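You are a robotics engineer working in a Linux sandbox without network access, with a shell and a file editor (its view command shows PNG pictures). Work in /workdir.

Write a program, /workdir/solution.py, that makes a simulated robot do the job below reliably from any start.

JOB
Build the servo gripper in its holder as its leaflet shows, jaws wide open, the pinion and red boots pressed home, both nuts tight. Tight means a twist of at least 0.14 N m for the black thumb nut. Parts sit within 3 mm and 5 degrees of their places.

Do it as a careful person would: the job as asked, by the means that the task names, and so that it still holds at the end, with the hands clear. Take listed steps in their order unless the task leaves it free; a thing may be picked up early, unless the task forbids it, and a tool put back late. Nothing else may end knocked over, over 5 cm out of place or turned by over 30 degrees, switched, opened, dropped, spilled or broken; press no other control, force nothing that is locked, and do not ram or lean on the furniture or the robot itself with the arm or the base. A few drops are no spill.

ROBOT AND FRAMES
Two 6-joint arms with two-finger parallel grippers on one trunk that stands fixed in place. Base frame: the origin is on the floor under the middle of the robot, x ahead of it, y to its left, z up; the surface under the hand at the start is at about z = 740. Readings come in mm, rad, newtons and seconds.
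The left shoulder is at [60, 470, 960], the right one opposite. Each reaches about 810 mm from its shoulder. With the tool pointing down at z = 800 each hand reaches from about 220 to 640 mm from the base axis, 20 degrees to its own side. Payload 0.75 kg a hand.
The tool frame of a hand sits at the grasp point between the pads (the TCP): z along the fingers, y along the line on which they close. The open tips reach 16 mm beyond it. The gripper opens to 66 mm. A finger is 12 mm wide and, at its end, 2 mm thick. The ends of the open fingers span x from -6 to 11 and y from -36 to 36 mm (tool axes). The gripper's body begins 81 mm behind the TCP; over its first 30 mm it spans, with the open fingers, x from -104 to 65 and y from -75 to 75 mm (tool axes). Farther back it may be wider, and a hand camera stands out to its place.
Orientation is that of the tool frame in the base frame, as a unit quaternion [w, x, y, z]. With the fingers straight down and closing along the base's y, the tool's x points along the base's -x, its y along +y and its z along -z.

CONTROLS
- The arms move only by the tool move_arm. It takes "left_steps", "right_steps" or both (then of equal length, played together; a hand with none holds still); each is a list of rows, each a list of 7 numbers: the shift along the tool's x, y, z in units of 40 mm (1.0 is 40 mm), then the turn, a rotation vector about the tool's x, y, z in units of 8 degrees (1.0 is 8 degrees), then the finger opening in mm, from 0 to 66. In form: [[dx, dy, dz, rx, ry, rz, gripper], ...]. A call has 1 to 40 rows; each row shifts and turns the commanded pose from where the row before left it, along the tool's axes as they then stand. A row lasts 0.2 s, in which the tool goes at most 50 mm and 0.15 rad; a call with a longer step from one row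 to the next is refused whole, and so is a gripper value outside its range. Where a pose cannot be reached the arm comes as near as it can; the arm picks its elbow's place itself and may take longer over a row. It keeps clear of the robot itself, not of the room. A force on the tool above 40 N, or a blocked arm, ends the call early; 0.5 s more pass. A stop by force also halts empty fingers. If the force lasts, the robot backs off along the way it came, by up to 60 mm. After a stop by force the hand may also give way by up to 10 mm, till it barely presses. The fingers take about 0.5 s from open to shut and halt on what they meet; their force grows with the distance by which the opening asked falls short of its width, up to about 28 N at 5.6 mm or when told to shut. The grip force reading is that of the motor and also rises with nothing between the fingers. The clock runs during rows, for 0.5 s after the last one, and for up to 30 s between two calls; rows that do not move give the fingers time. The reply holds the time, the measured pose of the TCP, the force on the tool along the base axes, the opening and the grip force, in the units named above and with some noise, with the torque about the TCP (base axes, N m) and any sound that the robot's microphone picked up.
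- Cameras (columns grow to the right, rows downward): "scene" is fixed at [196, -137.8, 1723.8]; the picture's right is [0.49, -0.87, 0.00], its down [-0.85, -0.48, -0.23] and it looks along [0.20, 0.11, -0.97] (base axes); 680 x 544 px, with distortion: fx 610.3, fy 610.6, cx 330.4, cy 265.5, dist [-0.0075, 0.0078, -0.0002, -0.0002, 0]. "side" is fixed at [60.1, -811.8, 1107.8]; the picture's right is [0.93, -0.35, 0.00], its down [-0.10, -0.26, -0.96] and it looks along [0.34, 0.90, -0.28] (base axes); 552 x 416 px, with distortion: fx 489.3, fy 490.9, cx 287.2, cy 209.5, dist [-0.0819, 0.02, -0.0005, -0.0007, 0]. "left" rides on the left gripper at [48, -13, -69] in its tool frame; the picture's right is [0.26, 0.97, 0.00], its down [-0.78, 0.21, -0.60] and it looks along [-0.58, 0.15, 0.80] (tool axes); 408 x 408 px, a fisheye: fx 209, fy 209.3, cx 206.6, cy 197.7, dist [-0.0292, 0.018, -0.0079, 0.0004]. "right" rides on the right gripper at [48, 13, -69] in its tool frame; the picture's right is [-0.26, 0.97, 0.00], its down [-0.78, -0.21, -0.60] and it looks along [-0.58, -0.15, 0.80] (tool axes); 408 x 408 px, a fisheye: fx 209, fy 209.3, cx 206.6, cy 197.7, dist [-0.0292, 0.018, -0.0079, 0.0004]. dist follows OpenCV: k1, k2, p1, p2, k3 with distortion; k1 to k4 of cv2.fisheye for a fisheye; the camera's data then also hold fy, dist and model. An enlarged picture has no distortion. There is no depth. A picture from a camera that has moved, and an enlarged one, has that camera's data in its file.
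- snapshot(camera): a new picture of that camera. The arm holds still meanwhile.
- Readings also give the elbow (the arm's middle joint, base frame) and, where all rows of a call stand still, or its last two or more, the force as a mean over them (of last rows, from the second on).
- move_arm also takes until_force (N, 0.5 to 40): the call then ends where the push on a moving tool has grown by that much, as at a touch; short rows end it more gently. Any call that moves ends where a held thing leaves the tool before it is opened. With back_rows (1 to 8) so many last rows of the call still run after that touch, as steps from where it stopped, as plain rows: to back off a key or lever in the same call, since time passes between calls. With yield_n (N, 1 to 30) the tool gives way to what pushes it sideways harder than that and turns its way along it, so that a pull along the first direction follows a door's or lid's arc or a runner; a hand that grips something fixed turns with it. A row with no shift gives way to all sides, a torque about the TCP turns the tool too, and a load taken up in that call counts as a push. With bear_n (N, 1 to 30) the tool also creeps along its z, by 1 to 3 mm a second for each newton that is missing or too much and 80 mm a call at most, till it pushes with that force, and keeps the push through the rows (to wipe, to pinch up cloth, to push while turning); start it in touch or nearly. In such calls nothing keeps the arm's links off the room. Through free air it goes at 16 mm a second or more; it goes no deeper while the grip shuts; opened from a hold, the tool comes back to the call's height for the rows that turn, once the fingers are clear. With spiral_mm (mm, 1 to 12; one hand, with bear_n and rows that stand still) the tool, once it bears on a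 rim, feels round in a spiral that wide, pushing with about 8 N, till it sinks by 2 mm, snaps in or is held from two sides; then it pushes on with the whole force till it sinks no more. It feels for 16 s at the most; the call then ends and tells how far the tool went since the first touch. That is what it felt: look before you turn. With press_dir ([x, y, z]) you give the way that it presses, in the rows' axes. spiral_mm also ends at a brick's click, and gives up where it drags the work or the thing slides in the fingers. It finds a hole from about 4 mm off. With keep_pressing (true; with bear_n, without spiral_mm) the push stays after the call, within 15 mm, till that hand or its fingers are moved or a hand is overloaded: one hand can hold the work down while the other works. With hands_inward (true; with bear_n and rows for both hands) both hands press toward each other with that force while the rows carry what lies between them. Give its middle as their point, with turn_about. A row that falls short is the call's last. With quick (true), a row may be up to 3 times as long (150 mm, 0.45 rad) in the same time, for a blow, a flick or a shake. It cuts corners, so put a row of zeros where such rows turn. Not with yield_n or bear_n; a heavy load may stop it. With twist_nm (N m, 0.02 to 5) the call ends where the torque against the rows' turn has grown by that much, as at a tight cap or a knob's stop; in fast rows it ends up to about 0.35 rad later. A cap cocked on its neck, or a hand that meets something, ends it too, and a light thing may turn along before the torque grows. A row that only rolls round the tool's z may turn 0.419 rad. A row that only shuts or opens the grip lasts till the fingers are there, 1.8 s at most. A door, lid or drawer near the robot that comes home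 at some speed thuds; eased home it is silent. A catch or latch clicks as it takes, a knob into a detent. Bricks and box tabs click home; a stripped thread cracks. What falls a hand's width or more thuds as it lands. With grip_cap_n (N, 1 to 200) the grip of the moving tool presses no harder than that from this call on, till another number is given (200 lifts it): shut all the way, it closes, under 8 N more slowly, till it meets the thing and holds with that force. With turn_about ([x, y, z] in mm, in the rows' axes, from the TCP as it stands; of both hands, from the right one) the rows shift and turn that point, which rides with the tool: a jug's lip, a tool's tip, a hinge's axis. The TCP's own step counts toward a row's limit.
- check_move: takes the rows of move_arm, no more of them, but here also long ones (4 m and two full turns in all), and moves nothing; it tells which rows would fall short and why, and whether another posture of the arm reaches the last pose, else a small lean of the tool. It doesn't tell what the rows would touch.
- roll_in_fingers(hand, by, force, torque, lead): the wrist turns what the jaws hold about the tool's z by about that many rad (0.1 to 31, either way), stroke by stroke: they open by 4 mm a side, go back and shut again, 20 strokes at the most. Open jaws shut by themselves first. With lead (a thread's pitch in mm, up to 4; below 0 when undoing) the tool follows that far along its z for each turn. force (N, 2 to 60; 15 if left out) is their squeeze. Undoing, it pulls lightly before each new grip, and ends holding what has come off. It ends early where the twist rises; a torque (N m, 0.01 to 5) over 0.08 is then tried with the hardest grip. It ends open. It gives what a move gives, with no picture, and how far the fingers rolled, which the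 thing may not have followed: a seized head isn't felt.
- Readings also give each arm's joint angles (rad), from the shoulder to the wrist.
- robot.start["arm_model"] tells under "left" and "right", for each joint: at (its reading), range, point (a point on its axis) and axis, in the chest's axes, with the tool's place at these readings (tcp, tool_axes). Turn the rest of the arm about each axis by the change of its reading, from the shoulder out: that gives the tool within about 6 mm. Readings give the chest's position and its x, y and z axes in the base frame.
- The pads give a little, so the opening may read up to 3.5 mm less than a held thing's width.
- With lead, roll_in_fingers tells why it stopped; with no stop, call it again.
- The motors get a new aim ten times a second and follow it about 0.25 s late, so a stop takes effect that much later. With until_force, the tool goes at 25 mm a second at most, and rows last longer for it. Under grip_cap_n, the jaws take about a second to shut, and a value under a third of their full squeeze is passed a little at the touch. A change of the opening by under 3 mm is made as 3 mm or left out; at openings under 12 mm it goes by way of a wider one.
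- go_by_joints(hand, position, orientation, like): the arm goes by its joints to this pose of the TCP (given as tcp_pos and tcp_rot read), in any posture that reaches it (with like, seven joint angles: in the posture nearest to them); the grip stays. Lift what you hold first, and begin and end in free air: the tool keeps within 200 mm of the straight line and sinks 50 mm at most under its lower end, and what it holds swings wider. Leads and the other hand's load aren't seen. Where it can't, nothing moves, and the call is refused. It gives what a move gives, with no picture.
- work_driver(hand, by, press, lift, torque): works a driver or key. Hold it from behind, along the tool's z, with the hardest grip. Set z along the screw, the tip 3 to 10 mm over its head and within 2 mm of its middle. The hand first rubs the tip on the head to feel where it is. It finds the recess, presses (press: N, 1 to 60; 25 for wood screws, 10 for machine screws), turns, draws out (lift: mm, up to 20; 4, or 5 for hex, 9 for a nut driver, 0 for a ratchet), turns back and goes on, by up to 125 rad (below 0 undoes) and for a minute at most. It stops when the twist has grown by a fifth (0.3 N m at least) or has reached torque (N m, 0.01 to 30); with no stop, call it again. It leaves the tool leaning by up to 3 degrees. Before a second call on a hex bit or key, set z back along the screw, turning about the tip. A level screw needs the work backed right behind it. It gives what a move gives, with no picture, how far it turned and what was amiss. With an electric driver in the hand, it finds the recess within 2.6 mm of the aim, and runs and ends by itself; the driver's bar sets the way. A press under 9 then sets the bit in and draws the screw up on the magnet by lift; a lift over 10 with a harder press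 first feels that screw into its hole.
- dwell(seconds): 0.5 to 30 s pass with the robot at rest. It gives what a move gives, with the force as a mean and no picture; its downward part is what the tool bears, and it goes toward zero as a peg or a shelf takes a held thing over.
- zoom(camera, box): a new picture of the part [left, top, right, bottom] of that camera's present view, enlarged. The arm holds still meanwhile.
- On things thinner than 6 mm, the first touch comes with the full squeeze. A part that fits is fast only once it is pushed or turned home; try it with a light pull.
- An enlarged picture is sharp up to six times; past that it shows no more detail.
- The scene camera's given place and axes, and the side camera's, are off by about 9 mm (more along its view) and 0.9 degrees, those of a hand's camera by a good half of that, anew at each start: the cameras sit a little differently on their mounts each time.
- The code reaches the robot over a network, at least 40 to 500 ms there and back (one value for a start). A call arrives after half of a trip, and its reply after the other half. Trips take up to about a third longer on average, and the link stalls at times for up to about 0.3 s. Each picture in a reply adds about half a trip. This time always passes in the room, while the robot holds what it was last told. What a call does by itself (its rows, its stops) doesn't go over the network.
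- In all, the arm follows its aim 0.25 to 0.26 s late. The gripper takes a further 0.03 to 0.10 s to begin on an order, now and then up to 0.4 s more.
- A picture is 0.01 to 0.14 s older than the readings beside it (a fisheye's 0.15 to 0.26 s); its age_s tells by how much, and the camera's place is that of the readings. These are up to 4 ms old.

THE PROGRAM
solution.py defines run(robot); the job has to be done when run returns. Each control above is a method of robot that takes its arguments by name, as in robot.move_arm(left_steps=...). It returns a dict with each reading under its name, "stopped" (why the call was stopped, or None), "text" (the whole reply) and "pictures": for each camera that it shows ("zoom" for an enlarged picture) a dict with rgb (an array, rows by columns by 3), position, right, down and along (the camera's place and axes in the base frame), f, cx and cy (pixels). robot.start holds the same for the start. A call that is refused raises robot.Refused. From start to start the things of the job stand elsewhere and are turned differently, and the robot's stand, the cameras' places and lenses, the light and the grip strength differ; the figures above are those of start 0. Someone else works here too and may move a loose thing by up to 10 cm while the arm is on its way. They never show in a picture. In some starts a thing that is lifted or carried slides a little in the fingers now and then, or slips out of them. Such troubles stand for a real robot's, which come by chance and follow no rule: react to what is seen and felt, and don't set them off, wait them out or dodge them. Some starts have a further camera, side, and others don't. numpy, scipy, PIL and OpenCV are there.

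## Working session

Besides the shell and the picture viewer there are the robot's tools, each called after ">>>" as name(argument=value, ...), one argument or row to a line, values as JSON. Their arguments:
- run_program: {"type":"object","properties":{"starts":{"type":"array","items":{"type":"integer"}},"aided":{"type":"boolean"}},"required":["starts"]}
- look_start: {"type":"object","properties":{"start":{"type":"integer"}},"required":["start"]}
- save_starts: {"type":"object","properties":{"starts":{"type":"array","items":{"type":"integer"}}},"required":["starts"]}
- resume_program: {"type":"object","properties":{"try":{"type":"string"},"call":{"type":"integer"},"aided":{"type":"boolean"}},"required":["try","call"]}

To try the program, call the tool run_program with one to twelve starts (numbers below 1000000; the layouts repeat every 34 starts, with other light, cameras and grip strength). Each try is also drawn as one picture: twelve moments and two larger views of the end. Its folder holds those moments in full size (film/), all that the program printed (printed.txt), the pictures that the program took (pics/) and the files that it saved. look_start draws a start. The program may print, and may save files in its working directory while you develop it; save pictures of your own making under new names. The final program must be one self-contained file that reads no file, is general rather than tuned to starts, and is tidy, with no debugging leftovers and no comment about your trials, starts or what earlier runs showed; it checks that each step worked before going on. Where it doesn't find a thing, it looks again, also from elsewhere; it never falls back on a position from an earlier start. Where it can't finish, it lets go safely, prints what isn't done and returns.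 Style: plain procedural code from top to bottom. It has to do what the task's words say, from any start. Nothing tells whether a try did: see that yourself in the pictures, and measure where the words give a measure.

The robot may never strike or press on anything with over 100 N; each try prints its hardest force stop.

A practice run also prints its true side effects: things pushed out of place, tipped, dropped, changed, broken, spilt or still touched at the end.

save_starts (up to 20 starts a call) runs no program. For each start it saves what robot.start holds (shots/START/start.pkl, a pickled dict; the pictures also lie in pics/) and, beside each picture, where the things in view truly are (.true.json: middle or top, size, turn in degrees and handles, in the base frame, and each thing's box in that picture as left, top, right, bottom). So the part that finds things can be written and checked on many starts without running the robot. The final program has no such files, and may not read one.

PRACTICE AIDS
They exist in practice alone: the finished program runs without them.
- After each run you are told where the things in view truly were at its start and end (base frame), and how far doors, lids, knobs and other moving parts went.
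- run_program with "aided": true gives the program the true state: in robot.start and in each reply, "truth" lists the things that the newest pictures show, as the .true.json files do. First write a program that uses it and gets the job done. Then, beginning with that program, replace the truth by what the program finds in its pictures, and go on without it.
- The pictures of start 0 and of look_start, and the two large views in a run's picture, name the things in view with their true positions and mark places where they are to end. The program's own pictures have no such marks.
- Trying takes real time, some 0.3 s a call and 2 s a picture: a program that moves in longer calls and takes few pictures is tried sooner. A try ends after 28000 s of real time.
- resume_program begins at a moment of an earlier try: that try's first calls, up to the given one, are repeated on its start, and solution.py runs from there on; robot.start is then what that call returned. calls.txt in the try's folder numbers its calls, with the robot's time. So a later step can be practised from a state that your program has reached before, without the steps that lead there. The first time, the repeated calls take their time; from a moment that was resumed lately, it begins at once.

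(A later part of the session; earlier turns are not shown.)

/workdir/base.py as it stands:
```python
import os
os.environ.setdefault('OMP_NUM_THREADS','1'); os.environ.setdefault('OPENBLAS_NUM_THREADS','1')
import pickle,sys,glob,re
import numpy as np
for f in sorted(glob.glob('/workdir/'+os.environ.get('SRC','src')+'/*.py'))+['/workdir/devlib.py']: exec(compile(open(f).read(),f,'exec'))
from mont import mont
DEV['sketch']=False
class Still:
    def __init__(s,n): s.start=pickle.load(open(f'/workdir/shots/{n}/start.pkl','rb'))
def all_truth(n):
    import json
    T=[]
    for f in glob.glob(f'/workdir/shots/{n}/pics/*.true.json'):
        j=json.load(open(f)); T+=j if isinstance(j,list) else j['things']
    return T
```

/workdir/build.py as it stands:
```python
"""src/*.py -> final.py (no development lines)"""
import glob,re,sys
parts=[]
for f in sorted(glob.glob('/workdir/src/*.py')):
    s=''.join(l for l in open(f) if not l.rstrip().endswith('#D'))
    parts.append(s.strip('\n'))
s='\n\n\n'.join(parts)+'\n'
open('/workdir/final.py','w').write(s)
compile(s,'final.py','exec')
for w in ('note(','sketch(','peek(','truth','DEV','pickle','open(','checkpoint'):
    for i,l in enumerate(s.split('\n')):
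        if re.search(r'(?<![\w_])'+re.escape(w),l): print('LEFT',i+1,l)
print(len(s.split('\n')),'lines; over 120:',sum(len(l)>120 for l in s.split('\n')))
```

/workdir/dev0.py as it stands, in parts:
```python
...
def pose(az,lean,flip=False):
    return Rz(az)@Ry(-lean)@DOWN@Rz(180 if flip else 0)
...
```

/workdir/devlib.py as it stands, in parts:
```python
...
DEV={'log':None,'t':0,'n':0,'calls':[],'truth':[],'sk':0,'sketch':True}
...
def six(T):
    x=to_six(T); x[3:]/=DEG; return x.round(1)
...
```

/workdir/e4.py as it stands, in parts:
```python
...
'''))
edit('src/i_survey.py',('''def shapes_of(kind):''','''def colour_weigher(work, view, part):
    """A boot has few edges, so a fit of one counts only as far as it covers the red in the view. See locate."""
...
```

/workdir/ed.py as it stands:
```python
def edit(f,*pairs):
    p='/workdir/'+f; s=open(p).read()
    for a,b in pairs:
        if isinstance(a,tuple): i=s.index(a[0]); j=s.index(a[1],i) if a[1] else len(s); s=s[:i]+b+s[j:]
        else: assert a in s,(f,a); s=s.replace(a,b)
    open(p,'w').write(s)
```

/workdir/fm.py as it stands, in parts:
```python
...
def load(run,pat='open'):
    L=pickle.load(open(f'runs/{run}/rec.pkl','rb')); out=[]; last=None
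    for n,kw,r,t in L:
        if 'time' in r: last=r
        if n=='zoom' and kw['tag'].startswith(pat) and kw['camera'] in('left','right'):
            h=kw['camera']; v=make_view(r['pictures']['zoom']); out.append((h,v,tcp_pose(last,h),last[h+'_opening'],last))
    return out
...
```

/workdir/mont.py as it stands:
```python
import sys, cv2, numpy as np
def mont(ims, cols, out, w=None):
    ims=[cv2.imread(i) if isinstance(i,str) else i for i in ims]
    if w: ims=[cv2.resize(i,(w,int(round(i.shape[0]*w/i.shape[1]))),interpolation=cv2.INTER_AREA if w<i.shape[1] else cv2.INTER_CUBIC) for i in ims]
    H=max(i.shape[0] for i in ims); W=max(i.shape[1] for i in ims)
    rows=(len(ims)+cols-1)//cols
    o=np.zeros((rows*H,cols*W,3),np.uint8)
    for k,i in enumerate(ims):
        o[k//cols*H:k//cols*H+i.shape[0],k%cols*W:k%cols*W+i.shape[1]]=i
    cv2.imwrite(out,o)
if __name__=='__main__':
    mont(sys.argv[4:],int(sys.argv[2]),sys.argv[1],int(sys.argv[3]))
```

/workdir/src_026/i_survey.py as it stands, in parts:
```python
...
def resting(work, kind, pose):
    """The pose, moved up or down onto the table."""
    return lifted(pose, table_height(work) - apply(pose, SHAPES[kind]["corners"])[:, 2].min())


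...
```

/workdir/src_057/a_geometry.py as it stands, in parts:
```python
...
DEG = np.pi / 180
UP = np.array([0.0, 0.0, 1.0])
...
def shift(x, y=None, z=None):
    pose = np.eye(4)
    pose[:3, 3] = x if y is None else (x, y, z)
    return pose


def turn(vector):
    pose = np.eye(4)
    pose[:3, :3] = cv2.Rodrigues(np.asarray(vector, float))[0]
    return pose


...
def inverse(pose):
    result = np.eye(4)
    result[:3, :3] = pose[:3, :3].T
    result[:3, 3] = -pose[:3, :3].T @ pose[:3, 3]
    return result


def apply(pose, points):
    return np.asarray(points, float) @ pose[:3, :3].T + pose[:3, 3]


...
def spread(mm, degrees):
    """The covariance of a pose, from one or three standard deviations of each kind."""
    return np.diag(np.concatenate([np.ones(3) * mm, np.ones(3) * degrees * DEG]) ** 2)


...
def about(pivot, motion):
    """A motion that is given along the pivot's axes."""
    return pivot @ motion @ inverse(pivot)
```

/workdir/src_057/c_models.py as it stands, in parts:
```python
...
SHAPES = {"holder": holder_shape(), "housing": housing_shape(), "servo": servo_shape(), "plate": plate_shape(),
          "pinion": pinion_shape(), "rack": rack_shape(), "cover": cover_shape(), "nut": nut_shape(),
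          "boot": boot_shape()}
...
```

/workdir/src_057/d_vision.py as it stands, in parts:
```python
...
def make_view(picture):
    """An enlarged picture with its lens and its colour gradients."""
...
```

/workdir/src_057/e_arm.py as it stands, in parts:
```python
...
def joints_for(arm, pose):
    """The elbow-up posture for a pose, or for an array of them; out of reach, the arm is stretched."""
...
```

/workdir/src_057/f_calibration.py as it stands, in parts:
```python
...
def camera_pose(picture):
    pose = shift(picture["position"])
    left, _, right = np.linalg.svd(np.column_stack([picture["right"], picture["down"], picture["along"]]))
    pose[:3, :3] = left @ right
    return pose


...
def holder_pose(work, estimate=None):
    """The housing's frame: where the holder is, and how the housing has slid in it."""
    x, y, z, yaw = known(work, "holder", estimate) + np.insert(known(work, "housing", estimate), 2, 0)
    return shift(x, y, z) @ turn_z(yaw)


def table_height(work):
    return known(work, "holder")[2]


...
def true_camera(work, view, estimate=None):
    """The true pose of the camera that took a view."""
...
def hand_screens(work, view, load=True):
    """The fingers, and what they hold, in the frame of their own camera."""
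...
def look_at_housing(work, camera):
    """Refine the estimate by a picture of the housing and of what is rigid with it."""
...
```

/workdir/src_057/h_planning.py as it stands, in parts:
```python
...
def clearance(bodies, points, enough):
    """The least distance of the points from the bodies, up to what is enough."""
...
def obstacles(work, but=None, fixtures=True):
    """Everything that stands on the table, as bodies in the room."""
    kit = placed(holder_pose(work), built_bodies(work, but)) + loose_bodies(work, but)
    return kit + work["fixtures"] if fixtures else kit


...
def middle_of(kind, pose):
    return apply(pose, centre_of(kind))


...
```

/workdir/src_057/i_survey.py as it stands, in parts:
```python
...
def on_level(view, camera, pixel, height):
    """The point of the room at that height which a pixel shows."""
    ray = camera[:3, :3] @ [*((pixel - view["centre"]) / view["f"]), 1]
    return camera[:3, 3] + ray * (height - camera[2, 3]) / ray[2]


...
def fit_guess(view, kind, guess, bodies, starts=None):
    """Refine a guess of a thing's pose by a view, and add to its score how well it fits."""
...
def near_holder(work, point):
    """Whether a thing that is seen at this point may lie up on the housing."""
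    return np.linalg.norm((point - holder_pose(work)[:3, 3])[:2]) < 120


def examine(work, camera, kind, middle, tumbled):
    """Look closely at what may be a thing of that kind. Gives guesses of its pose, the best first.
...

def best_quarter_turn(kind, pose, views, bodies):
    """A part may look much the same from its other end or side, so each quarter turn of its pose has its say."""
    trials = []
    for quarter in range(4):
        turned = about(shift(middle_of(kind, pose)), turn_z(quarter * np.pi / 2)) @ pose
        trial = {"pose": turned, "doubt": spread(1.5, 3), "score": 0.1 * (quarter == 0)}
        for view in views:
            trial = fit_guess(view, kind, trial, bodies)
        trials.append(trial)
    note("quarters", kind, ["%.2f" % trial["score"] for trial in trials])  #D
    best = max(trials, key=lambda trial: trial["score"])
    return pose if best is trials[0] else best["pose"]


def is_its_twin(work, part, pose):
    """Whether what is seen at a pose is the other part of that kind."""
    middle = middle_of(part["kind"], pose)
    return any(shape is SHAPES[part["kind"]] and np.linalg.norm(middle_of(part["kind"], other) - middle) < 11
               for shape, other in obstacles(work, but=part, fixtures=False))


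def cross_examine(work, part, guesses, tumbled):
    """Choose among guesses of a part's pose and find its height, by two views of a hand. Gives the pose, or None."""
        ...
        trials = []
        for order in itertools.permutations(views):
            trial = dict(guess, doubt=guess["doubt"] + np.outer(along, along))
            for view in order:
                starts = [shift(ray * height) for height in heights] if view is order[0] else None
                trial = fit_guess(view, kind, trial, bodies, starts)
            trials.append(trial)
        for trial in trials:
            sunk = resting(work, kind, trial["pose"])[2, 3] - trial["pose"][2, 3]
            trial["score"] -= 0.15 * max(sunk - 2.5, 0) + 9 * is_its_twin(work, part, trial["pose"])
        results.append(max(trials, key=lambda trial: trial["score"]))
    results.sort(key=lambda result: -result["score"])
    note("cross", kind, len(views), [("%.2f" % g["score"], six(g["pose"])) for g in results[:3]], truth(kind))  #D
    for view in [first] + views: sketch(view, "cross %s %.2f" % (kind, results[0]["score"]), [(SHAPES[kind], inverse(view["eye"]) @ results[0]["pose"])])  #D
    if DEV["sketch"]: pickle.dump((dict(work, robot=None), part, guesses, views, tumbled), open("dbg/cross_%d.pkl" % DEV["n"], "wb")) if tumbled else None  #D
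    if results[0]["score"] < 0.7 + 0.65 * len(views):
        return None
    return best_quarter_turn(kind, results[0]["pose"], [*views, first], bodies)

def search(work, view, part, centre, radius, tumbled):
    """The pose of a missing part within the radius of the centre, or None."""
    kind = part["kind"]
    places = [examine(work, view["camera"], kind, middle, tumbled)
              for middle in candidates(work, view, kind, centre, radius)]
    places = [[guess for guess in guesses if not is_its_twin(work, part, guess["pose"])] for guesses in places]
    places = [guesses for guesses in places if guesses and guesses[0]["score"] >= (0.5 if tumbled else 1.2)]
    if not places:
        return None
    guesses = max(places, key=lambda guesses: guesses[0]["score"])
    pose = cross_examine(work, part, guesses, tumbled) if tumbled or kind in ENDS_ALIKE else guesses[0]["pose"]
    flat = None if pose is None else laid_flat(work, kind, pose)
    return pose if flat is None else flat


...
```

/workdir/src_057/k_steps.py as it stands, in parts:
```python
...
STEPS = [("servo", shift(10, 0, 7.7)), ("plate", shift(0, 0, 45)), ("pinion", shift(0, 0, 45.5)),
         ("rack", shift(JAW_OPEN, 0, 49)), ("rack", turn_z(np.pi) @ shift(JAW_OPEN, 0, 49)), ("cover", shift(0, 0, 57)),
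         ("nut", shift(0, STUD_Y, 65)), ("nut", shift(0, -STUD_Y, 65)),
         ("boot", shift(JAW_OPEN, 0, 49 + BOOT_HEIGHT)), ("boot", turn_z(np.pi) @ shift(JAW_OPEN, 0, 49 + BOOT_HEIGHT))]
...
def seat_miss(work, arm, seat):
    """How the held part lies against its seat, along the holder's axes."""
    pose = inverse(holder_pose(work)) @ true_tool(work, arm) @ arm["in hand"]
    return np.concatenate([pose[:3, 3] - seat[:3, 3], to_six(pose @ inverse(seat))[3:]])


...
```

```bash
cd /workdir && grep -n "def true_camera" -A14 src/f_calibration.py; grep -n "def look_at_housing" -A16 src/f_calibration.py;  grep -n "^def .*joints\|^def solve\|^def postures" src/e_arm.py; sed -n 56,75p src/k_steps.py; cat > t117.py <<'EOF'
import sys; sys.path.insert(0,'/workdir')
from base import *
import base, time, json
from PIL import Image
work=pickle.load(open('/workdir/runs/056_start509/state_344.pkl','rb'))
part=[p for p in work['parts'] if p['kind']=='rack' and p['state']=='loose'][0]; part['pose']=None
def pic(n):
    p=json.load(open(f'/workdir/runs/057_start509/pics/{n}_zoom.json')); p['rgb']=np.array(Image.open(f'/workdir/runs/057_start509/pics/{n}_zoom.png').convert('RGB')); return p
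p=pic(438)
view=dict(camera='scene',joints=None,**base.make_view(p)); view['pose']=base.camera_pose(p)
view=dict(view,eye=base.true_camera(work,view),screens=[])
base.make_room=lambda *a:None
base.close_view=lambda *a:view
mid=base.on_level(view,view['eye'],view['size']/2,765); print(mid)
g=base.examine(work,'scene','rack',mid,True)
for x in g[:12]: print("%.2f"%x['score'],six(x['pose']),middle_of('rack',x['pose']).round(), base.is_its_twin(work,part,x['pose']))
pickle.dump((work,part,g),open('/tmp/t115/g509.pkl','wb'))
EOF
cd /tmp/t115 && python3 /workdir/t117.py | cut -c1-220
```

```text
113:def true_camera(work, view, estimate=None):
114-    """The true pose of the camera that took a view."""
115-    name = view["camera"]
116-    if name not in HANDS:
117-        return view["pose"] @ from_six(known(work, name, estimate))
118-    arm = work["arms"][name]
119-    tool = tool_pose(arm, view["joints"] + joint_errors(work, arm, estimate))
120-    return shift(known(work, name + " base", estimate) - arm["base"]) @ tool @ true_mount(work, arm, estimate)
121-
122-
123-def take_view(work, camera, points=None, margin=8.0):
124-    """An enlarged picture that holds the given points of the room, or all that the camera sees."""
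125-    lens, arm = work["lenses"][camera], work["arms"].get(camera)
126-    view = {"camera": camera, "pose": lens["pose"], "joints": arm["joints"] if arm else None}
127-    border = 60 if arm else 0
214:def look_at_housing(work, camera):
215-    """Refine the estimate by a picture of the housing and of what is rigid with it."""
216-    rigid = ["housing", "plate", "cover"] + ([] if work["touched"] else ["holder"])
217-    is_rigid = [any(shape is SHAPES[kind] for kind in rigid) for shape, _ in built_bodies(work)]
218-    bodies = list(itertools.compress(built_bodies(work), is_rigid))
219-    others = list(itertools.compress(built_bodies(work), np.logical_not(is_rigid)))
220-    unsure = np.diag(work["doubt"])[UNKNOWNS[camera + " joints"]].max() > (1.8 * DEG) ** 2 if camera in HANDS else True
221-    corners = np.vstack([apply(holder_pose(work) @ pose, shape["corners"]) for shape, pose in bodies])
222-    view = take_view(work, camera, corners, 25 if unsure else 6)
223-    screens = placed(inverse(true_camera(work, view)), placed(holder_pose(work), others) + loose_bodies(work))
224-    return refine(work, view, bodies,
225-                  lambda estimate: inverse(true_camera(work, view, estimate)) @ holder_pose(work, estimate),
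226-                  ARM_PLAY, screens + hand_screens(work, view))
227-
228-
19:def arm_frames(arm, joints):
34:def tool_pose(arm, joints):
38:def jacobian(arm, joints):
49:def joints_for(arm, pose):
    screens = hand_screens(work, view) + placed(to_camera @ holder_pose(work), built_bodies(work, but=part))
    pivot = to_camera @ pose
    starts = [about(pivot, off) for off in shifts]
    if kind == "plate":
        starts += [about(pivot, shift(0, 0, 2.5) @ tilt(side * 4 * DEG)) for tilt in (turn_x, turn_y) for side in SIDES]
    doubt = spread([2 + np.ptp(slides), 1.0, 1.5 + max(heights)], 2)
    fit = locate(view, [(SHAPES[kind], pivot)], pivot, doubt, screens, starts, 4, 3 + len(starts) // 2,
                 colour_weigher(work, view, part))
    note("built", kind, camera, "found %.2f n %d" % (fit["found"], fit["count"]), six(from_six(fit["six"])))  #D
    sketch(view, "built", [(SHAPES[kind], fit["motion"] @ pivot)], screens)  #D
    return fit["six"] if fit["found"] > EDGES_NEEDED[kind] and fit["count"] > 20 else None


def look_at_seated(work, camera, part):
    """Like look_at_built, for a part that may still stand high."""
    look_at_housing(work, camera)
    slides = (0, -6, 6) if part["kind"] in ("rack", "boot") else (0,)
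    return look_at_built(work, camera, part, slides, np.arange(0, STANDS_HIGH[part["kind"]], 3.5))


[535.95  52.29 765.  ]
0 0 examine rack True [('1.34', array([534.4, 2.7, 793.2, 1.1, -0.7, -89.9])), ('1.10', array([541.6, 80. , 740.1, 1.1, -3.3, 90.5])), ('1.08', array([541.7, 77.8, 738.6, -0.2, -0.5, 90.5]))]
1.34 [534.4   2.7 793.2   1.1  -0.7 -89.9] [540.  28. 818.] True
1.10 [541.6  80.  740.1   1.1  -3.3  90.5] [535.  54. 763.] False
1.08 [541.7  77.8 738.6  -0.2  -0.5  90.5] [536.  53. 763.] False
0.97 [538.    1.7 738.1  -0.3  -0.7 -90. ] [544.  27. 762.] False
0.87 [512.2  93.2 779.3 102.2  99.8  43.8] [534.  68. 766.] False
0.86 [556.4  -2.5 769.1  40.7 -87.2 -38. ] [533.  20. 756.] False
0.77 [559.3   0.8 830.6  98.9 -96.6 -48.2] [536.  26. 821.] True
0.73 [520.7  89.2 769.   99.2  41.4 102.6] [546.  68. 756.] False
0.73 [554.3  -6.4 742.3  66.2 -62.2 -74.3] [531.  18. 753.] False
0.72 [541.6  76.2 743.2 -33.4  30.8  85.6] [535.  73. 778.] False
0.72 [519.7  91.7 800.8  67.8  68.5  70.3] [544.  67. 808.] False
0.71 [544.3  -5.8 743.9  34.8 -34.1 -85.1] [532.  19. 766.] False
```

```bash
cd /workdir && sed -n 49,65p src/e_arm.py; grep -n "def true_mount" -A4 src/f_calibration.py; grep -n "def hand_screens" -A14 src/*.py | cut -d- -f3-; cat > t118.py <<'EOF'
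import sys; sys.path.insert(0,'/workdir')
from base import *
import base, time, json
from PIL import Image
work,part,g=pickle.load(open('/tmp/t115/g509.pkl','rb'))
def pic(n):
    p=json.load(open(f'/workdir/runs/057_start509/pics/{n}_zoom.json')); p['rgb']=np.array(Image.open(f'/workdir/runs/057_start509/pics/{n}_zoom.png').convert('RGB')); return p
views=[]
arm=work['arms']['left']
for n in (440,442):
    p=pic(n); pose=base.camera_pose(p)
    j=base.joints_for(arm,pose@inverse(arm['mount'])); arm['joints']=j; arm['opening']=66.0
    v=dict(camera='left',joints=j,**base.make_view(p)); v['pose']=pose
    base.take_view=lambda *a,**k:v
    f=base.look_at_housing(work,'left'); print(f['good'],f['found'])
    views.append(dict(v,eye=base.true_camera(work,v),screens=base.hand_screens(work,v)))
pickle.dump((work,part,g,views),open('/tmp/t115/v509.pkl','wb'))
q=list(views); base.go_and_look=lambda *a:'left'; base.close_view=lambda *a:q.pop(0)
g=[x for x in g if not base.is_its_twin(work,part,x['pose'])]
DEV['sketch']=False
p=base.cross_examine(work,part,g,True); print(None if p is None else (six(p),middle_of('rack',p).round()))
EOF
cd /tmp/t115 && python3 /workdir/t118.py | cut -c1-320
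```

```text
def joints_for(arm, pose):
    """The elbow-up posture for a pose, or for an array of them; out of reach, the arm is stretched."""
    x, y, z = np.moveaxis(wrist_of(arm, pose), -1, 0)
    reach = np.clip(np.sqrt(x * x + y * y + z * z), 60, UPPER_ARM + FOREARM - 0.5)
    heading, slope = np.arctan2(y, x), np.arctan2(np.hypot(x, y), z)
    upper = slope - np.arccos((UPPER_ARM ** 2 + reach ** 2 - FOREARM ** 2) / (2 * UPPER_ARM * reach))
    fore = slope + np.arccos((FOREARM ** 2 + reach ** 2 - UPPER_ARM ** 2) / (2 * FOREARM * reach))
    first, second, third = (np.moveaxis(pose[..., row, :3], -1, 0) for row in range(3))
    ahead = np.cos(heading) * first + np.sin(heading) * second
    across = np.cos(heading) * second - np.sin(heading) * first
    over, along = np.cos(fore) * ahead - np.sin(fore) * third, np.sin(fore) * ahead + np.cos(fore) * third
    way = arm["way"]
    return np.stack([way * heading, upper - ELBOW_BEND, fore - upper + ELBOW_BEND,
                     way * np.arctan2(across[2], over[2]), np.arccos(np.clip(along[2], -1, 1)),
                     way * np.arctan2(along[1], -along[0])], axis=-1)


109:def true_mount(work, arm, estimate=None):
110-    return arm["mount"] @ from_six(known(work, arm["hand"], estimate))
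111-
112-
113-def true_camera(work, view, estimate=None):
src/f_calibration.py:176:def hand_screens(work, view, load=True):
    """The fingers, and what they hold, in the frame of their own camera."""
    arm = work["arms"].get(view["camera"])
    if arm is None:
        return []
    tool = inverse(true_mount(work, arm))
    screens = finger_bodies(tool, arm["opening"])
    if load and arm["holds"]:
        screens.append((SHAPES[arm["holds"]["kind"]], tool @ arm["in hand"]))
    return screens


def look_at_fingers(work, arm):
    """Learn how the hand's camera sits, from the open fingers."""
    bodies = finger_bodies(np.eye(4), arm["opening"])
0 0 refine left found 0.35 n 695 surprise 2.8 [0.3 1.7 1.1 0.1 -0.1 0.3]
False 0.3455392844675203
0 0 refine left found 0.42 n 584 surprise 7.4 [1. 2. 0.5 0.1 -0.3 0.4]
True 0.4184244286346895
0 0 cross rack 2 [('1.96', array([540.2, 79. , 792.8, -3.9, 1.1, 95.7])), ('1.78', array([543.6, 81. , 795.1, -3.3, -7.9, 91.4])), ('1.38', array([507.8, 92.8, 778.9, 95.2, 104.7, 40.4]))] []
None
```

```bash
cd /workdir && grep -n "def clearance" -A16 src/*.py | cut -d- -f3-; cat > t119.py <<'EOF'
import sys; sys.path.insert(0,'/workdir')
from base import *
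import base, time, json
work,part,g,views=pickle.load(open('/tmp/t115/v509.pkl','rb'))
kind='rack'; last=holder_pose(work)@STEPS[4][1]; view=g[0]['view']
bodies=base.obstacles(work,but=part,fixtures=False)
pivot=shift(middle_of(kind,last)); t=time.time()
extra=[]
for a in np.arange(8)*np.pi/4:
    lean=turn(15*DEG*np.array([np.cos(a),np.sin(a),0]))
    guess={"pose":about(pivot,shift(0,0,5)@lean)@last,"doubt":spread([3,3,1.5],8),"score":0.3}
    r=base.fit_guess(view,kind,guess,bodies,[np.eye(4)]); extra.append(dict(r,view=view))
    print(round(a/DEG),"%.2f"%r['score'],six(inverse(last)@r['pose']),middle_of(kind,r['pose']).round())
print(time.time()-t)
q=list(views); base.go_and_look=lambda *a:'left'; base.close_view=lambda *a:q.pop(0)
g=[x for x in g if not base.is_its_twin(work,part,x['pose'])]
g=sorted(g+extra,key=lambda x:-x['score'])
p=base.cross_examine(work,part,g,True); print(None if p is None else (six(inverse(last)@p),middle_of('rack',p).round()),time.time()-t)
EOF
cd /tmp/t115 && python3 /workdir/t119.py | cut -c1-320
```

```text
src/h_planning.py:73:def clearance(bodies, points, enough):
    """The least distance of the points from the bodies, up to what is enough."""
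    least = enough
    for shape, pose in bodies:
        own = (points - pose[:3, 3]) @ pose[:3, :3]
        near = np.all((own > shape["low"] - enough) & (own < shape["high"] + enough), axis=1)
        if near.any():
            least = min(least, depth_outside(shape["solids"], own[near]).min())
    return least


def shuts_freely(kind, grasp):
    """Whether the fingers meet the part with their pads first."""
    return all(clearance([(SHAPES[kind], inverse(grasp["pose"]))], finger_points(grasp["width"] + 2 * gap), 2) > least
               for gap, least in ((1, -0.3), (2.5, 0.5), (4, 1.2), (APPROACH_GAP, 1.2)))


0 0.58 [  4.8   3.5  11.9   2.1 -14.7   0.9] [527.  56. 817.]
45 0.62 [  4.8   3.7   9.6   8.9 -11.    0.6] [530.  57. 817.]
90 0.95 [ 4.8  7.5  4.6 19.1 -0.5  1.8] [531.  61. 817.]
135 0.78 [-4.9  5.3 -0.1 12.1 11.2 -0.2] [530.  57. 817.]
180 1.18 [-4.2 -4.3  2.5  0.1 10.2  1. ] [534.  57. 819.]
225 0.78 [ -3.6  -5.3   3.1 -11.8   9.4   2.3] [530.  57. 817.]
270 0.71 [ -4.1  -5.1   7.  -10.5  -0.3   1.6] [531.  52. 817.]
315 0.69 [  4.6  -4.9  11.9 -12.3 -10.4   0.8] [530.  57. 817.]
0.9130890369415283
0 0 cross rack 2 [('2.67', array([541.2, 77.1, 791. , -7.8, 7.6, 89.9])), ('1.95', array([540.2, 79. , 792.8, -3.8, 1.1, 95.7])), ('1.90', array([543.4, 78.6, 797.4, -11.3, -3.8, 90.8]))] []
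0 0 quarters rack ['2.47', '0.65', '0.55', '0.35']
(array([-4.6, -5.4,  3.5, -0.2,  9.8,  1.2]), array([535.,  57., 819.])) 5.611327171325684
```

```bash
cd /workdir && python3 - <<'EOF'
import glob,re,numpy as np,collections
out=collections.defaultdict(list)
for f in sorted(glob.glob('runs/05[0-6]_start*/log.txt')+glob.glob('runs/04[5-9]_start*/log.txt')):
    kind=None; prev=''
    L=open(f).read().split('\n')
    for i,l in enumerate(L):
        w=l.split()
        if len(w)<4: continue
        if w[2]=='plan': kind=w[3]
        if w[2]=='slid' and prev not in('slid','rubbed'):
            v=[float(x) for x in re.search(r'\[(.*?)\]',l).group(1).split()]
            nxt=next((m.split()[2] for m in L[i:i+60] if len(m.split())>2 and m.split()[2] in('STEP','BUILD','SLIPPED','peck')),None)
            out[kind].append((np.hypot(v[3],v[4]),nxt,f.split('/')[1],w[0],v))
        if w[2] not in ('TEXT',): prev=w[2]
for k,v in out.items():
    t=np.array([x[0] for x in v]); print(k,len(t),np.percentile(t,[50,90,99,100]).round(1))
for x in sorted(out['rack'],key=lambda x:-x[0])[:10]: print(x)
print([x for x in out['rack'] if x[1]!='STEP'][:8])
EOF
grep -n "stands_upright" src/*.py; grep -n "def look_again" -A10 src/k_steps.py
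```

```text
servo 94 [1.1 2.  3.  3.1]
plate 94 [1.4 2.3 2.9 3.3]
pinion 50 [0.9 1.7 2.9 3. ]
rack 173 [0.9 1.6 2.3 3.5]
cover 92 [1.  1.9 2.5 2.7]
boot 187 [ 0.7  1.4  2.3 15.1]
(np.float64(3.4669871646719432), 'STEP', '056_start501', '276', [1.6, 0.5, 1.4, -1.9, 2.9, -0.1])
(np.float64(2.4041630560342613), 'STEP', '050_start358', '293', [-2.0, 2.0, 0.9, -0.7, -2.3, -0.4])
(np.float64(2.3021728866442674), 'STEP', '053_start442', '299', [-1.2, 0.2, 0.9, -1.9, -1.3, 0.2])
(np.float64(2.280350850198276), 'STEP', '051_start402', '391', [0.2, 2.0, -0.3, 1.4, -1.8, -0.4])
(np.float64(2.0591260281974), 'STEP', '049_start366', '402', [2.8, 2.2, 1.1, 1.8, -1.0, -0.4])
(np.float64(1.9235384061671343), 'STEP', '052_start422', '291', [-1.7, -0.0, 0.2, -1.9, 0.3, 0.3])
(np.float64(1.9026297590440446), 'STEP', '050_start357', '228', [-0.7, 1.1, 0.6, -1.9, 0.1, 0.5])
(np.float64(1.8973665961010275), 'STEP', '056_start498', '298', [1.2, 1.0, 0.7, -1.8, 0.6, 0.1])
(np.float64(1.886796226411321), 'STEP', '045_start56', '244', [-0.0, 1.1, 0.7, -1.0, 1.6, 0.2])
(np.float64(1.8681541692269406), 'STEP', '055_start490', '244', [0.0, 0.6, 0.5, -0.5, 1.8, 0.3])
[(np.float64(0.5099019513592785), 'BUILD', '051_start381', '335', [2.5, 0.7, 2.3, -0.1, -0.5, 0.1]), (np.float64(1.131370849898476), None, '053_start472', '277', [2.0, 4.1, 6.8, 0.8, -0.8, -0.3])]
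src/k_steps.py:151:def stands_upright(work, arm, seat):
src/k_steps.py:223:    pose = over_seat(work, arm, seat, height) if stands_upright(work, arm, seat) else true_tool(work, arm)
src/k_steps.py:240:            entered = stands_upright(work, arm, seat)
143:def look_again(work, arm, seat, mm, degrees):
144-    """Look at the held part and at where it is to go. Tells whether it is still held so that it can go there."""
145-    seen = look_in_hand(work, arm, mm, degrees)
146-    look_at_housing(work, arm["hand"])
147-    let_go_at = lifted(seat, NUT_ON_STUD[0] * (arm["holds"]["kind"] == "nut"))
148-    return seen and hold_for(work, arm, holder_pose(work) @ let_go_at, may_turn=False)[0] < 29
149-
150-
151-def stands_upright(work, arm, seat):
152-    """Whether the held part is still in line with its seat; one that catches on a rim turns in the fingers."""
153-    return np.linalg.norm(seat_miss(work, arm, seat)[3:5]) < 12 * DEG
```

```bash
cd /workdir && cat > /tmp/e.py <<'EOF'
import sys; sys.path.insert(0,'/workdir')
from ed import edit
edit('src/k_steps.py',
('''    return np.linalg.norm(seat_miss(work, arm, seat)[3:5]) < 12 * DEG
''','''    return np.linalg.norm(seat_miss(work, arm, seat)[3:5]) < (6 if arm["holds"]["kind"] == "rack" else 12) * DEG
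'''))
edit('src/i_survey.py',
('''def best_quarter_turn(kind, pose, views, bodies):
''','''def leaning_guesses(work, view, part):
    """The best guesses for a part that leans where it was let go, as one does that is caught over its seat."""
    kind, bodies = part["kind"], obstacles(work, but=part, fixtures=False)
    pivot, guesses = shift(middle_of(kind, part["last"])), []
    for angle in np.arange(0, 360, 45) * DEG:
        lean = shift(5 * UP) @ turn(15 * DEG * np.array([np.cos(angle), np.sin(angle), 0]))
        guess = {"pose": about(pivot, lean) @ part["last"], "doubt": spread([3, 3, 1.5], 8), "score": 0.3}
        guesses.append(dict(fit_guess(view, kind, guess, bodies, [np.eye(4)]), view=view))
    return sorted(guesses, key=lambda guess: -guess["score"])[:3]


def best_quarter_turn(kind, pose, views, bodies):
'''),
('''            sunk = resting(work, kind, trial["pose"])[2, 3] - trial["pose"][2, 3]
            trial["score"] -= 0.15 * max(sunk - 2.5, 0) + 9 * is_its_twin(work, part, trial["pose"])
''','''            corners = apply(trial["pose"], SHAPES[kind]["corners"])
            sunk = max(table_height(work) - corners[:, 2].min(), -clearance(bodies, corners, 1) - 2)
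            trial["score"] -= 0.15 * max(sunk - 2.5, 0) + 9 * is_its_twin(work, part, trial["pose"])
'''),
('''    guesses = max(places, key=lambda guesses: guesses[0]["score"])
''','''    guesses = max(places, key=lambda guesses: guesses[0]["score"])
    if tumbled and part["last"] is not None and near_holder(work, part["last"][:3, 3]):
        guesses = sorted(guesses + leaning_guesses(work, guesses[0]["view"], part), key=lambda guess: -guess["score"])
'''))
EOF
python3 /tmp/e.py && grep -n "def depth_outside" -A8 src/*.py | cut -d- -f3-; cat > t120.py <<'EOF'
import sys; sys.path.insert(0,'/workdir')
from base import *
import base, time
if sys.argv[1].endswith('v509.pkl'):
    work,part,guesses,views=pickle.load(open(sys.argv[1],'rb')); part['last']=holder_pose(work)@STEPS[4][1]
else: work,part,guesses,views,tumbled=pickle.load(open(sys.argv[1],'rb'))
kind=part['kind']; q=list(views)
base.go_and_look=lambda *a:'left' if q else None
base.close_view=lambda *a:q.pop(0)
base.candidates=lambda *a:[None]
base.examine=lambda *a:guesses
p=base.search(work,guesses[0]['view'],part,None,0,True)
print(kind,'->',None if p is None else six(p))
EOF
cd /tmp/t115; ls /workdir/runs/0[45]*/dbg/cross_*.pkl | grep -v 056_start509 | wc -l
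for f in /tmp/t115/v509.pkl /workdir/runs/056_start509/dbg/cross_{384,395,402,415,422}.pkl $(ls /workdir/runs/05[56]*/dbg/cross_*.pkl | grep -v 509); do n=$(echo $f | cut -d/ -f4,6); SRC=src_057 python3 /workdir/t120.py $f > a.txt 2>&1 & python3 /workdir/t120.py $f > b.txt 2>&1; wait; echo "$n OLD $(grep -o "cross.* 2 \[('[0-9.-]*" a.txt| grep -o "[0-9.-]*$") $(tail -1 a.txt) NEW $(grep -o "cross.* 2 \[('[0-9.-]*" b.txt | grep -o "[0-9.-]*$") $(tail -1 b.txt)"; done
```

```text
src/b_shapes.py:73:def depth_outside(solids, points):
    """How far each point lies outside the nearest solid (below zero: inside)."""
    planes, starts = solids
    distance = points @ planes[:, :3].T + planes[:, 3]
    return np.maximum.reduceat(distance, starts, axis=1).min(axis=1)


def join_solids(plane_sets):
    starts = np.cumsum([0] + [len(planes) for planes in plane_sets[:-1]])
235
v509.pkl OLD 1.96 rack -> None NEW 2.67 rack -> [541.2  77.1 791.   -7.8   7.6  89.9]
056_start509/cross_384.pkl OLD 1.31 rack -> None NEW 1.31 rack -> None
056_start509/cross_395.pkl OLD 1.48 rack -> None NEW 1.48 rack -> None
056_start509/cross_402.pkl OLD 0.94 rack -> None NEW 0.94 rack -> None
056_start509/cross_415.pkl OLD 1.07 rack -> None NEW 1.07 rack -> None
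056_start509/cross_422.pkl OLD 1.58 rack -> None NEW 1.58 rack -> None
055_start473/cross_1044.pkl OLD 3.79 boot -> [284.8   5.4 746.5  23.1 -87.8  23.1] NEW 3.79 boot -> [284.8   5.4 746.5  23.1 -87.8  23.1]
055_start486/cross_223.pkl OLD 3.02 pinion -> [255.8 157.8 738.7   0.    0.    3.6] NEW 3.02 pinion -> [255.8 157.8 738.7   0.    0.    3.6]
055_start489/cross_466.pkl OLD 3.10 nut -> [ 516.8 -239.6  737.6   -0.     0.     0.1] NEW 3.10 nut -> [ 516.8 -239.6  737.6   -0.     0.     0.1]
056_start498/cross_162.pkl OLD 3.79 plate -> [570.3 213.9 738.5   0.    0.   70.5] NEW 3.79 plate -> [570.3 213.9 738.5   0.    0.   70.5]
056_start498/cross_55.pkl OLD 1.47 rack -> None NEW 1.47 rack -> None
056_start498/cross_62.pkl OLD 1.12 rack -> None NEW 1.12 rack -> None
056_start498/cross_73.pkl OLD 3.21 rack -> [299.2 146.2 739.5   0.   -0.   39. ] NEW 3.21 rack -> [299.2 146.2 739.5   0.   -0.   39. ]
056_start501/cross_123.pkl OLD 3.85 plate -> [502.7 243.3 739.1  -0.   -0.   10.9] NEW 3.85 plate -> [502.7 243.3 739.1  -0.   -0.   10.9]
056_start502/cross_86.pkl OLD 3.38 nut -> [625.6  57.9 744.8 -36.9  45.2  72.4] NEW 3.38 nut -> [625.6  57.9 744.8 -36.9  45.2  72.4]
056_start506/cross_194.pkl OLD 3.61 pinion -> [325.    8.  741.    0.    0.   -5.5] NEW 3.61 pinion -> [325.    8.  741.    0.    0.   -5.5]
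056_start506/cross_86.pkl OLD 3.64 servo -> [ 581.    36.1  739.7    0.    -0.  -103.6] NEW 3.64 servo -> [ 581.    36.1  739.7    0.    -0.  -103.6]
056_start508/cross_100.pkl OLD 4.01 boot -> [283.5 200.1 748.4 -91.3 -51.9 -91.3] NEW 4.01 boot -> [283.5 200.1 748.4 -91.3 -51.9 -91.3]
056_start508/cross_124.pkl OLD 2.20 servo -> [476.6  79.9 772.7  24.3  39.4  93. ] NEW 2.20 servo -> [476.6  79.9 772.7  24.3  39.4  93. ]
```

```bash
cd /workdir && python3 build.py && python3 lint.py; cat > t121.py <<'EOF'
import sys; sys.path.insert(0,'/workdir')
from base import *
import base, time
base.note=lambda *a:None
t0=time.time()
for f in sorted(glob.glob('/workdir/runs/0[45]*/dbg/cross_*.pkl'),reverse=True):
    if '056_start509' in f or '/056' in f or '/055' in f: continue
    if time.time()-t0>170: break
    try:
        work,part,guesses,views,tumbled=pickle.load(open(f,'rb'))
        m=middle_of(part['kind'],guesses[0]['pose'])
        if not (base.near_holder(work,m) and guesses[0]['score']>0.9): continue
        q=list(views)
        base.go_and_look=lambda *a:'left' if q else None
        base.close_view=lambda *a:q.pop(0)
        base.candidates=lambda *a:[None]
        base.examine=lambda *a:guesses
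        p=base.search(work,guesses[0]['view'],part,None,0,True)
        print(f.split('/')[3],f.split('/')[5],part['kind'],None if p is None else six(p).round(),flush=True)
    except Exception as e: print(f.split('/')[3],f.split('/')[5],'ERR',repr(e)[:60],flush=True)
EOF
cd /tmp/t115; SRC=src_057 python3 /workdir/t121.py > a.txt 2>&1 & python3 /workdir/t121.py > b.txt 2>&1; wait; wc -l a.txt b.txt; diff a.txt b.txt; head -40 b.txt
```

```text
2920 lines; over 120: 0
unused top []
  37 a.txt
  34 b.txt
  71 total
2,3c2,3
< 053_start472 cross_359.pkl rack [489.  79. 792.  -6.   6.  89.]
< 053_start472 cross_311.pkl rack None
---
> 053_start472 cross_359.pkl rack [490.  80. 792.  -7.   7.  89.]
> 053_start472 cross_311.pkl rack [489.  79. 792.  -7.   6.  89.]
10c10
< 051_start381 cross_360.pkl rack [540. -12. 796.   5.  -4.  90.]
---
> 051_start381 cross_360.pkl rack [539. -12. 795.   4.  -5.  90.]
35,37d34
< 045_start60 cross_82.pkl nut [621.  56. 745. -46.  39.  84.]
< 045_start56 cross_581.pkl nut [586. 101. 738.  -0.   0.   0.]
< 045_start196 cross_81.pkl nut [629.  25. 746. -46.  41.  95.]
053_start473 cross_46.pkl servo None
053_start472 cross_359.pkl rack [490.  80. 792.  -7.   7.  89.]
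053_start472 cross_311.pkl rack [489.  79. 792.  -7.   6.  89.]
053_start471 cross_367.pkl nut [375.  -2. 739.  -0.   0.  -0.]
053_start468 cross_88.pkl nut [622.  53. 745. -43.  42.  84.]
052_start420 cross_77.pkl nut [554. -98. 740.  -0.   0.  -0.]
052_start414 cross_91.pkl boot [589.  35. 749.  56. -77.  56.]
052_start414 cross_136.pkl boot [589.  39. 748.  59. -75.  59.]
052_start414 cross_112.pkl boot [589.  36. 748.  58. -76.  58.]
051_start381 cross_360.pkl rack [539. -12. 795.   4.  -5.  90.]
049_start366 cross_82.pkl nut [626.  46. 743. -38.  45.  71.]
049_start366 cross_765.pkl nut [510. -31. 809.  -0. 118. -11.]
049_start332 cross_79.pkl nut [626.  47. 744. -35.  48.  78.]
049_start325 cross_1338.pkl boot [583. -48. 794.  -5.   5.  89.]
049_start319 cross_155.pkl pinion [388. -55. 738.  -0.   0.  -5.]
048_start128 cross_88.pkl nut [625.  56. 745. -37.  45.  71.]
046_start94 cross_79.pkl nut [628.  29. 750. -78.  63.  78.]
046_start94 cross_114.pkl nut [623.  60. 754.   1. 180.   0.]
046_start60 cross_82.pkl nut [626.  27. 746. -46.  38.  86.]
046_start60 cross_104.pkl nut [628.  41. 750. -57.  76.  57.]
046_start298 cross_91.pkl nut [628.  21. 745. -52.  38. 106.]
046_start298 cross_81.pkl nut [628.  20. 746. -53.  34. 100.]
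046_start298 cross_122.pkl nut [628.  21. 745. -53.  35. 100.]
046_start298 cross_111.pkl nut [628.  20. 746. -53.  34.  99.]
046_start298 cross_101.pkl nut [628.  21. 745. -52.  38. 106.]
046_start264 cross_79.pkl nut [627.  22. 746. -51.  37. 106.]
046_start264 cross_101.pkl nut [632.  38. 750. -70.  74.  83.]
046_start230 cross_80.pkl nut [624.  24. 745. -44.  41.  90.]
046_start230 cross_101.pkl nut [630.  35. 746. -36.  47.  78.]
046_start196 cross_81.pkl nut [626.  27. 745. -49.  34.  77.]
046_start196 cross_103.pkl nut [643.  35. 751. -52.  79.  52.]
046_start162 cross_81.pkl nut [627.  22. 746. -52.  34. 102.]
046_start128 cross_83.pkl nut [627.  15. 745. -44.  40.  87.]
045_start94 cross_80.pkl nut [624.  78. 739.   0.   0.  -0.]
```

```bash
cd /workdir && cp -r src src_058 && cp final.py final_058.py && cp final.py solution.py && diff final_057.py final_058.py; python3 -c "import ast;ast.parse(open('solution.py').read())"
```

```text
1738a1739,1749
> def leaning_guesses(work, view, part):
>     """The best guesses for a part that leans where it was let go, as one does that is caught over its seat."""
>     kind, bodies = part["kind"], obstacles(work, but=part, fixtures=False)
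>     pivot, guesses = shift(middle_of(kind, part["last"])), []
>     for angle in np.arange(0, 360, 45) * DEG:
>         lean = shift(5 * UP) @ turn(15 * DEG * np.array([np.cos(angle), np.sin(angle), 0]))
>         guess = {"pose": about(pivot, lean) @ part["last"], "doubt": spread([3, 3, 1.5], 8), "score": 0.3}
>         guesses.append(dict(fit_guess(view, kind, guess, bodies, [np.eye(4)]), view=view))
>     return sorted(guesses, key=lambda guess: -guess["score"])[:3]
> 
> 
1783c1794,1795
<             sunk = resting(work, kind, trial["pose"])[2, 3] - trial["pose"][2, 3]
---
>             corners = apply(trial["pose"], SHAPES[kind]["corners"])
>             sunk = max(table_height(work) - corners[:, 2].min(), -clearance(bodies, corners, 1) - 2)
1801a1814,1815
>     if tumbled and part["last"] is not None and near_holder(work, part["last"][:3, 3]):
>         guesses = sorted(guesses + leaning_guesses(work, guesses[0]["view"], part), key=lambda guess: -guess["score"])
2386c2400
<     return np.linalg.norm(seat_miss(work, arm, seat)[3:5]) < 12 * DEG
---
>     return np.linalg.norm(seat_miss(work, arm, seat)[3:5]) < (6 if arm["holds"]["kind"] == "rack" else 12) * DEG
```

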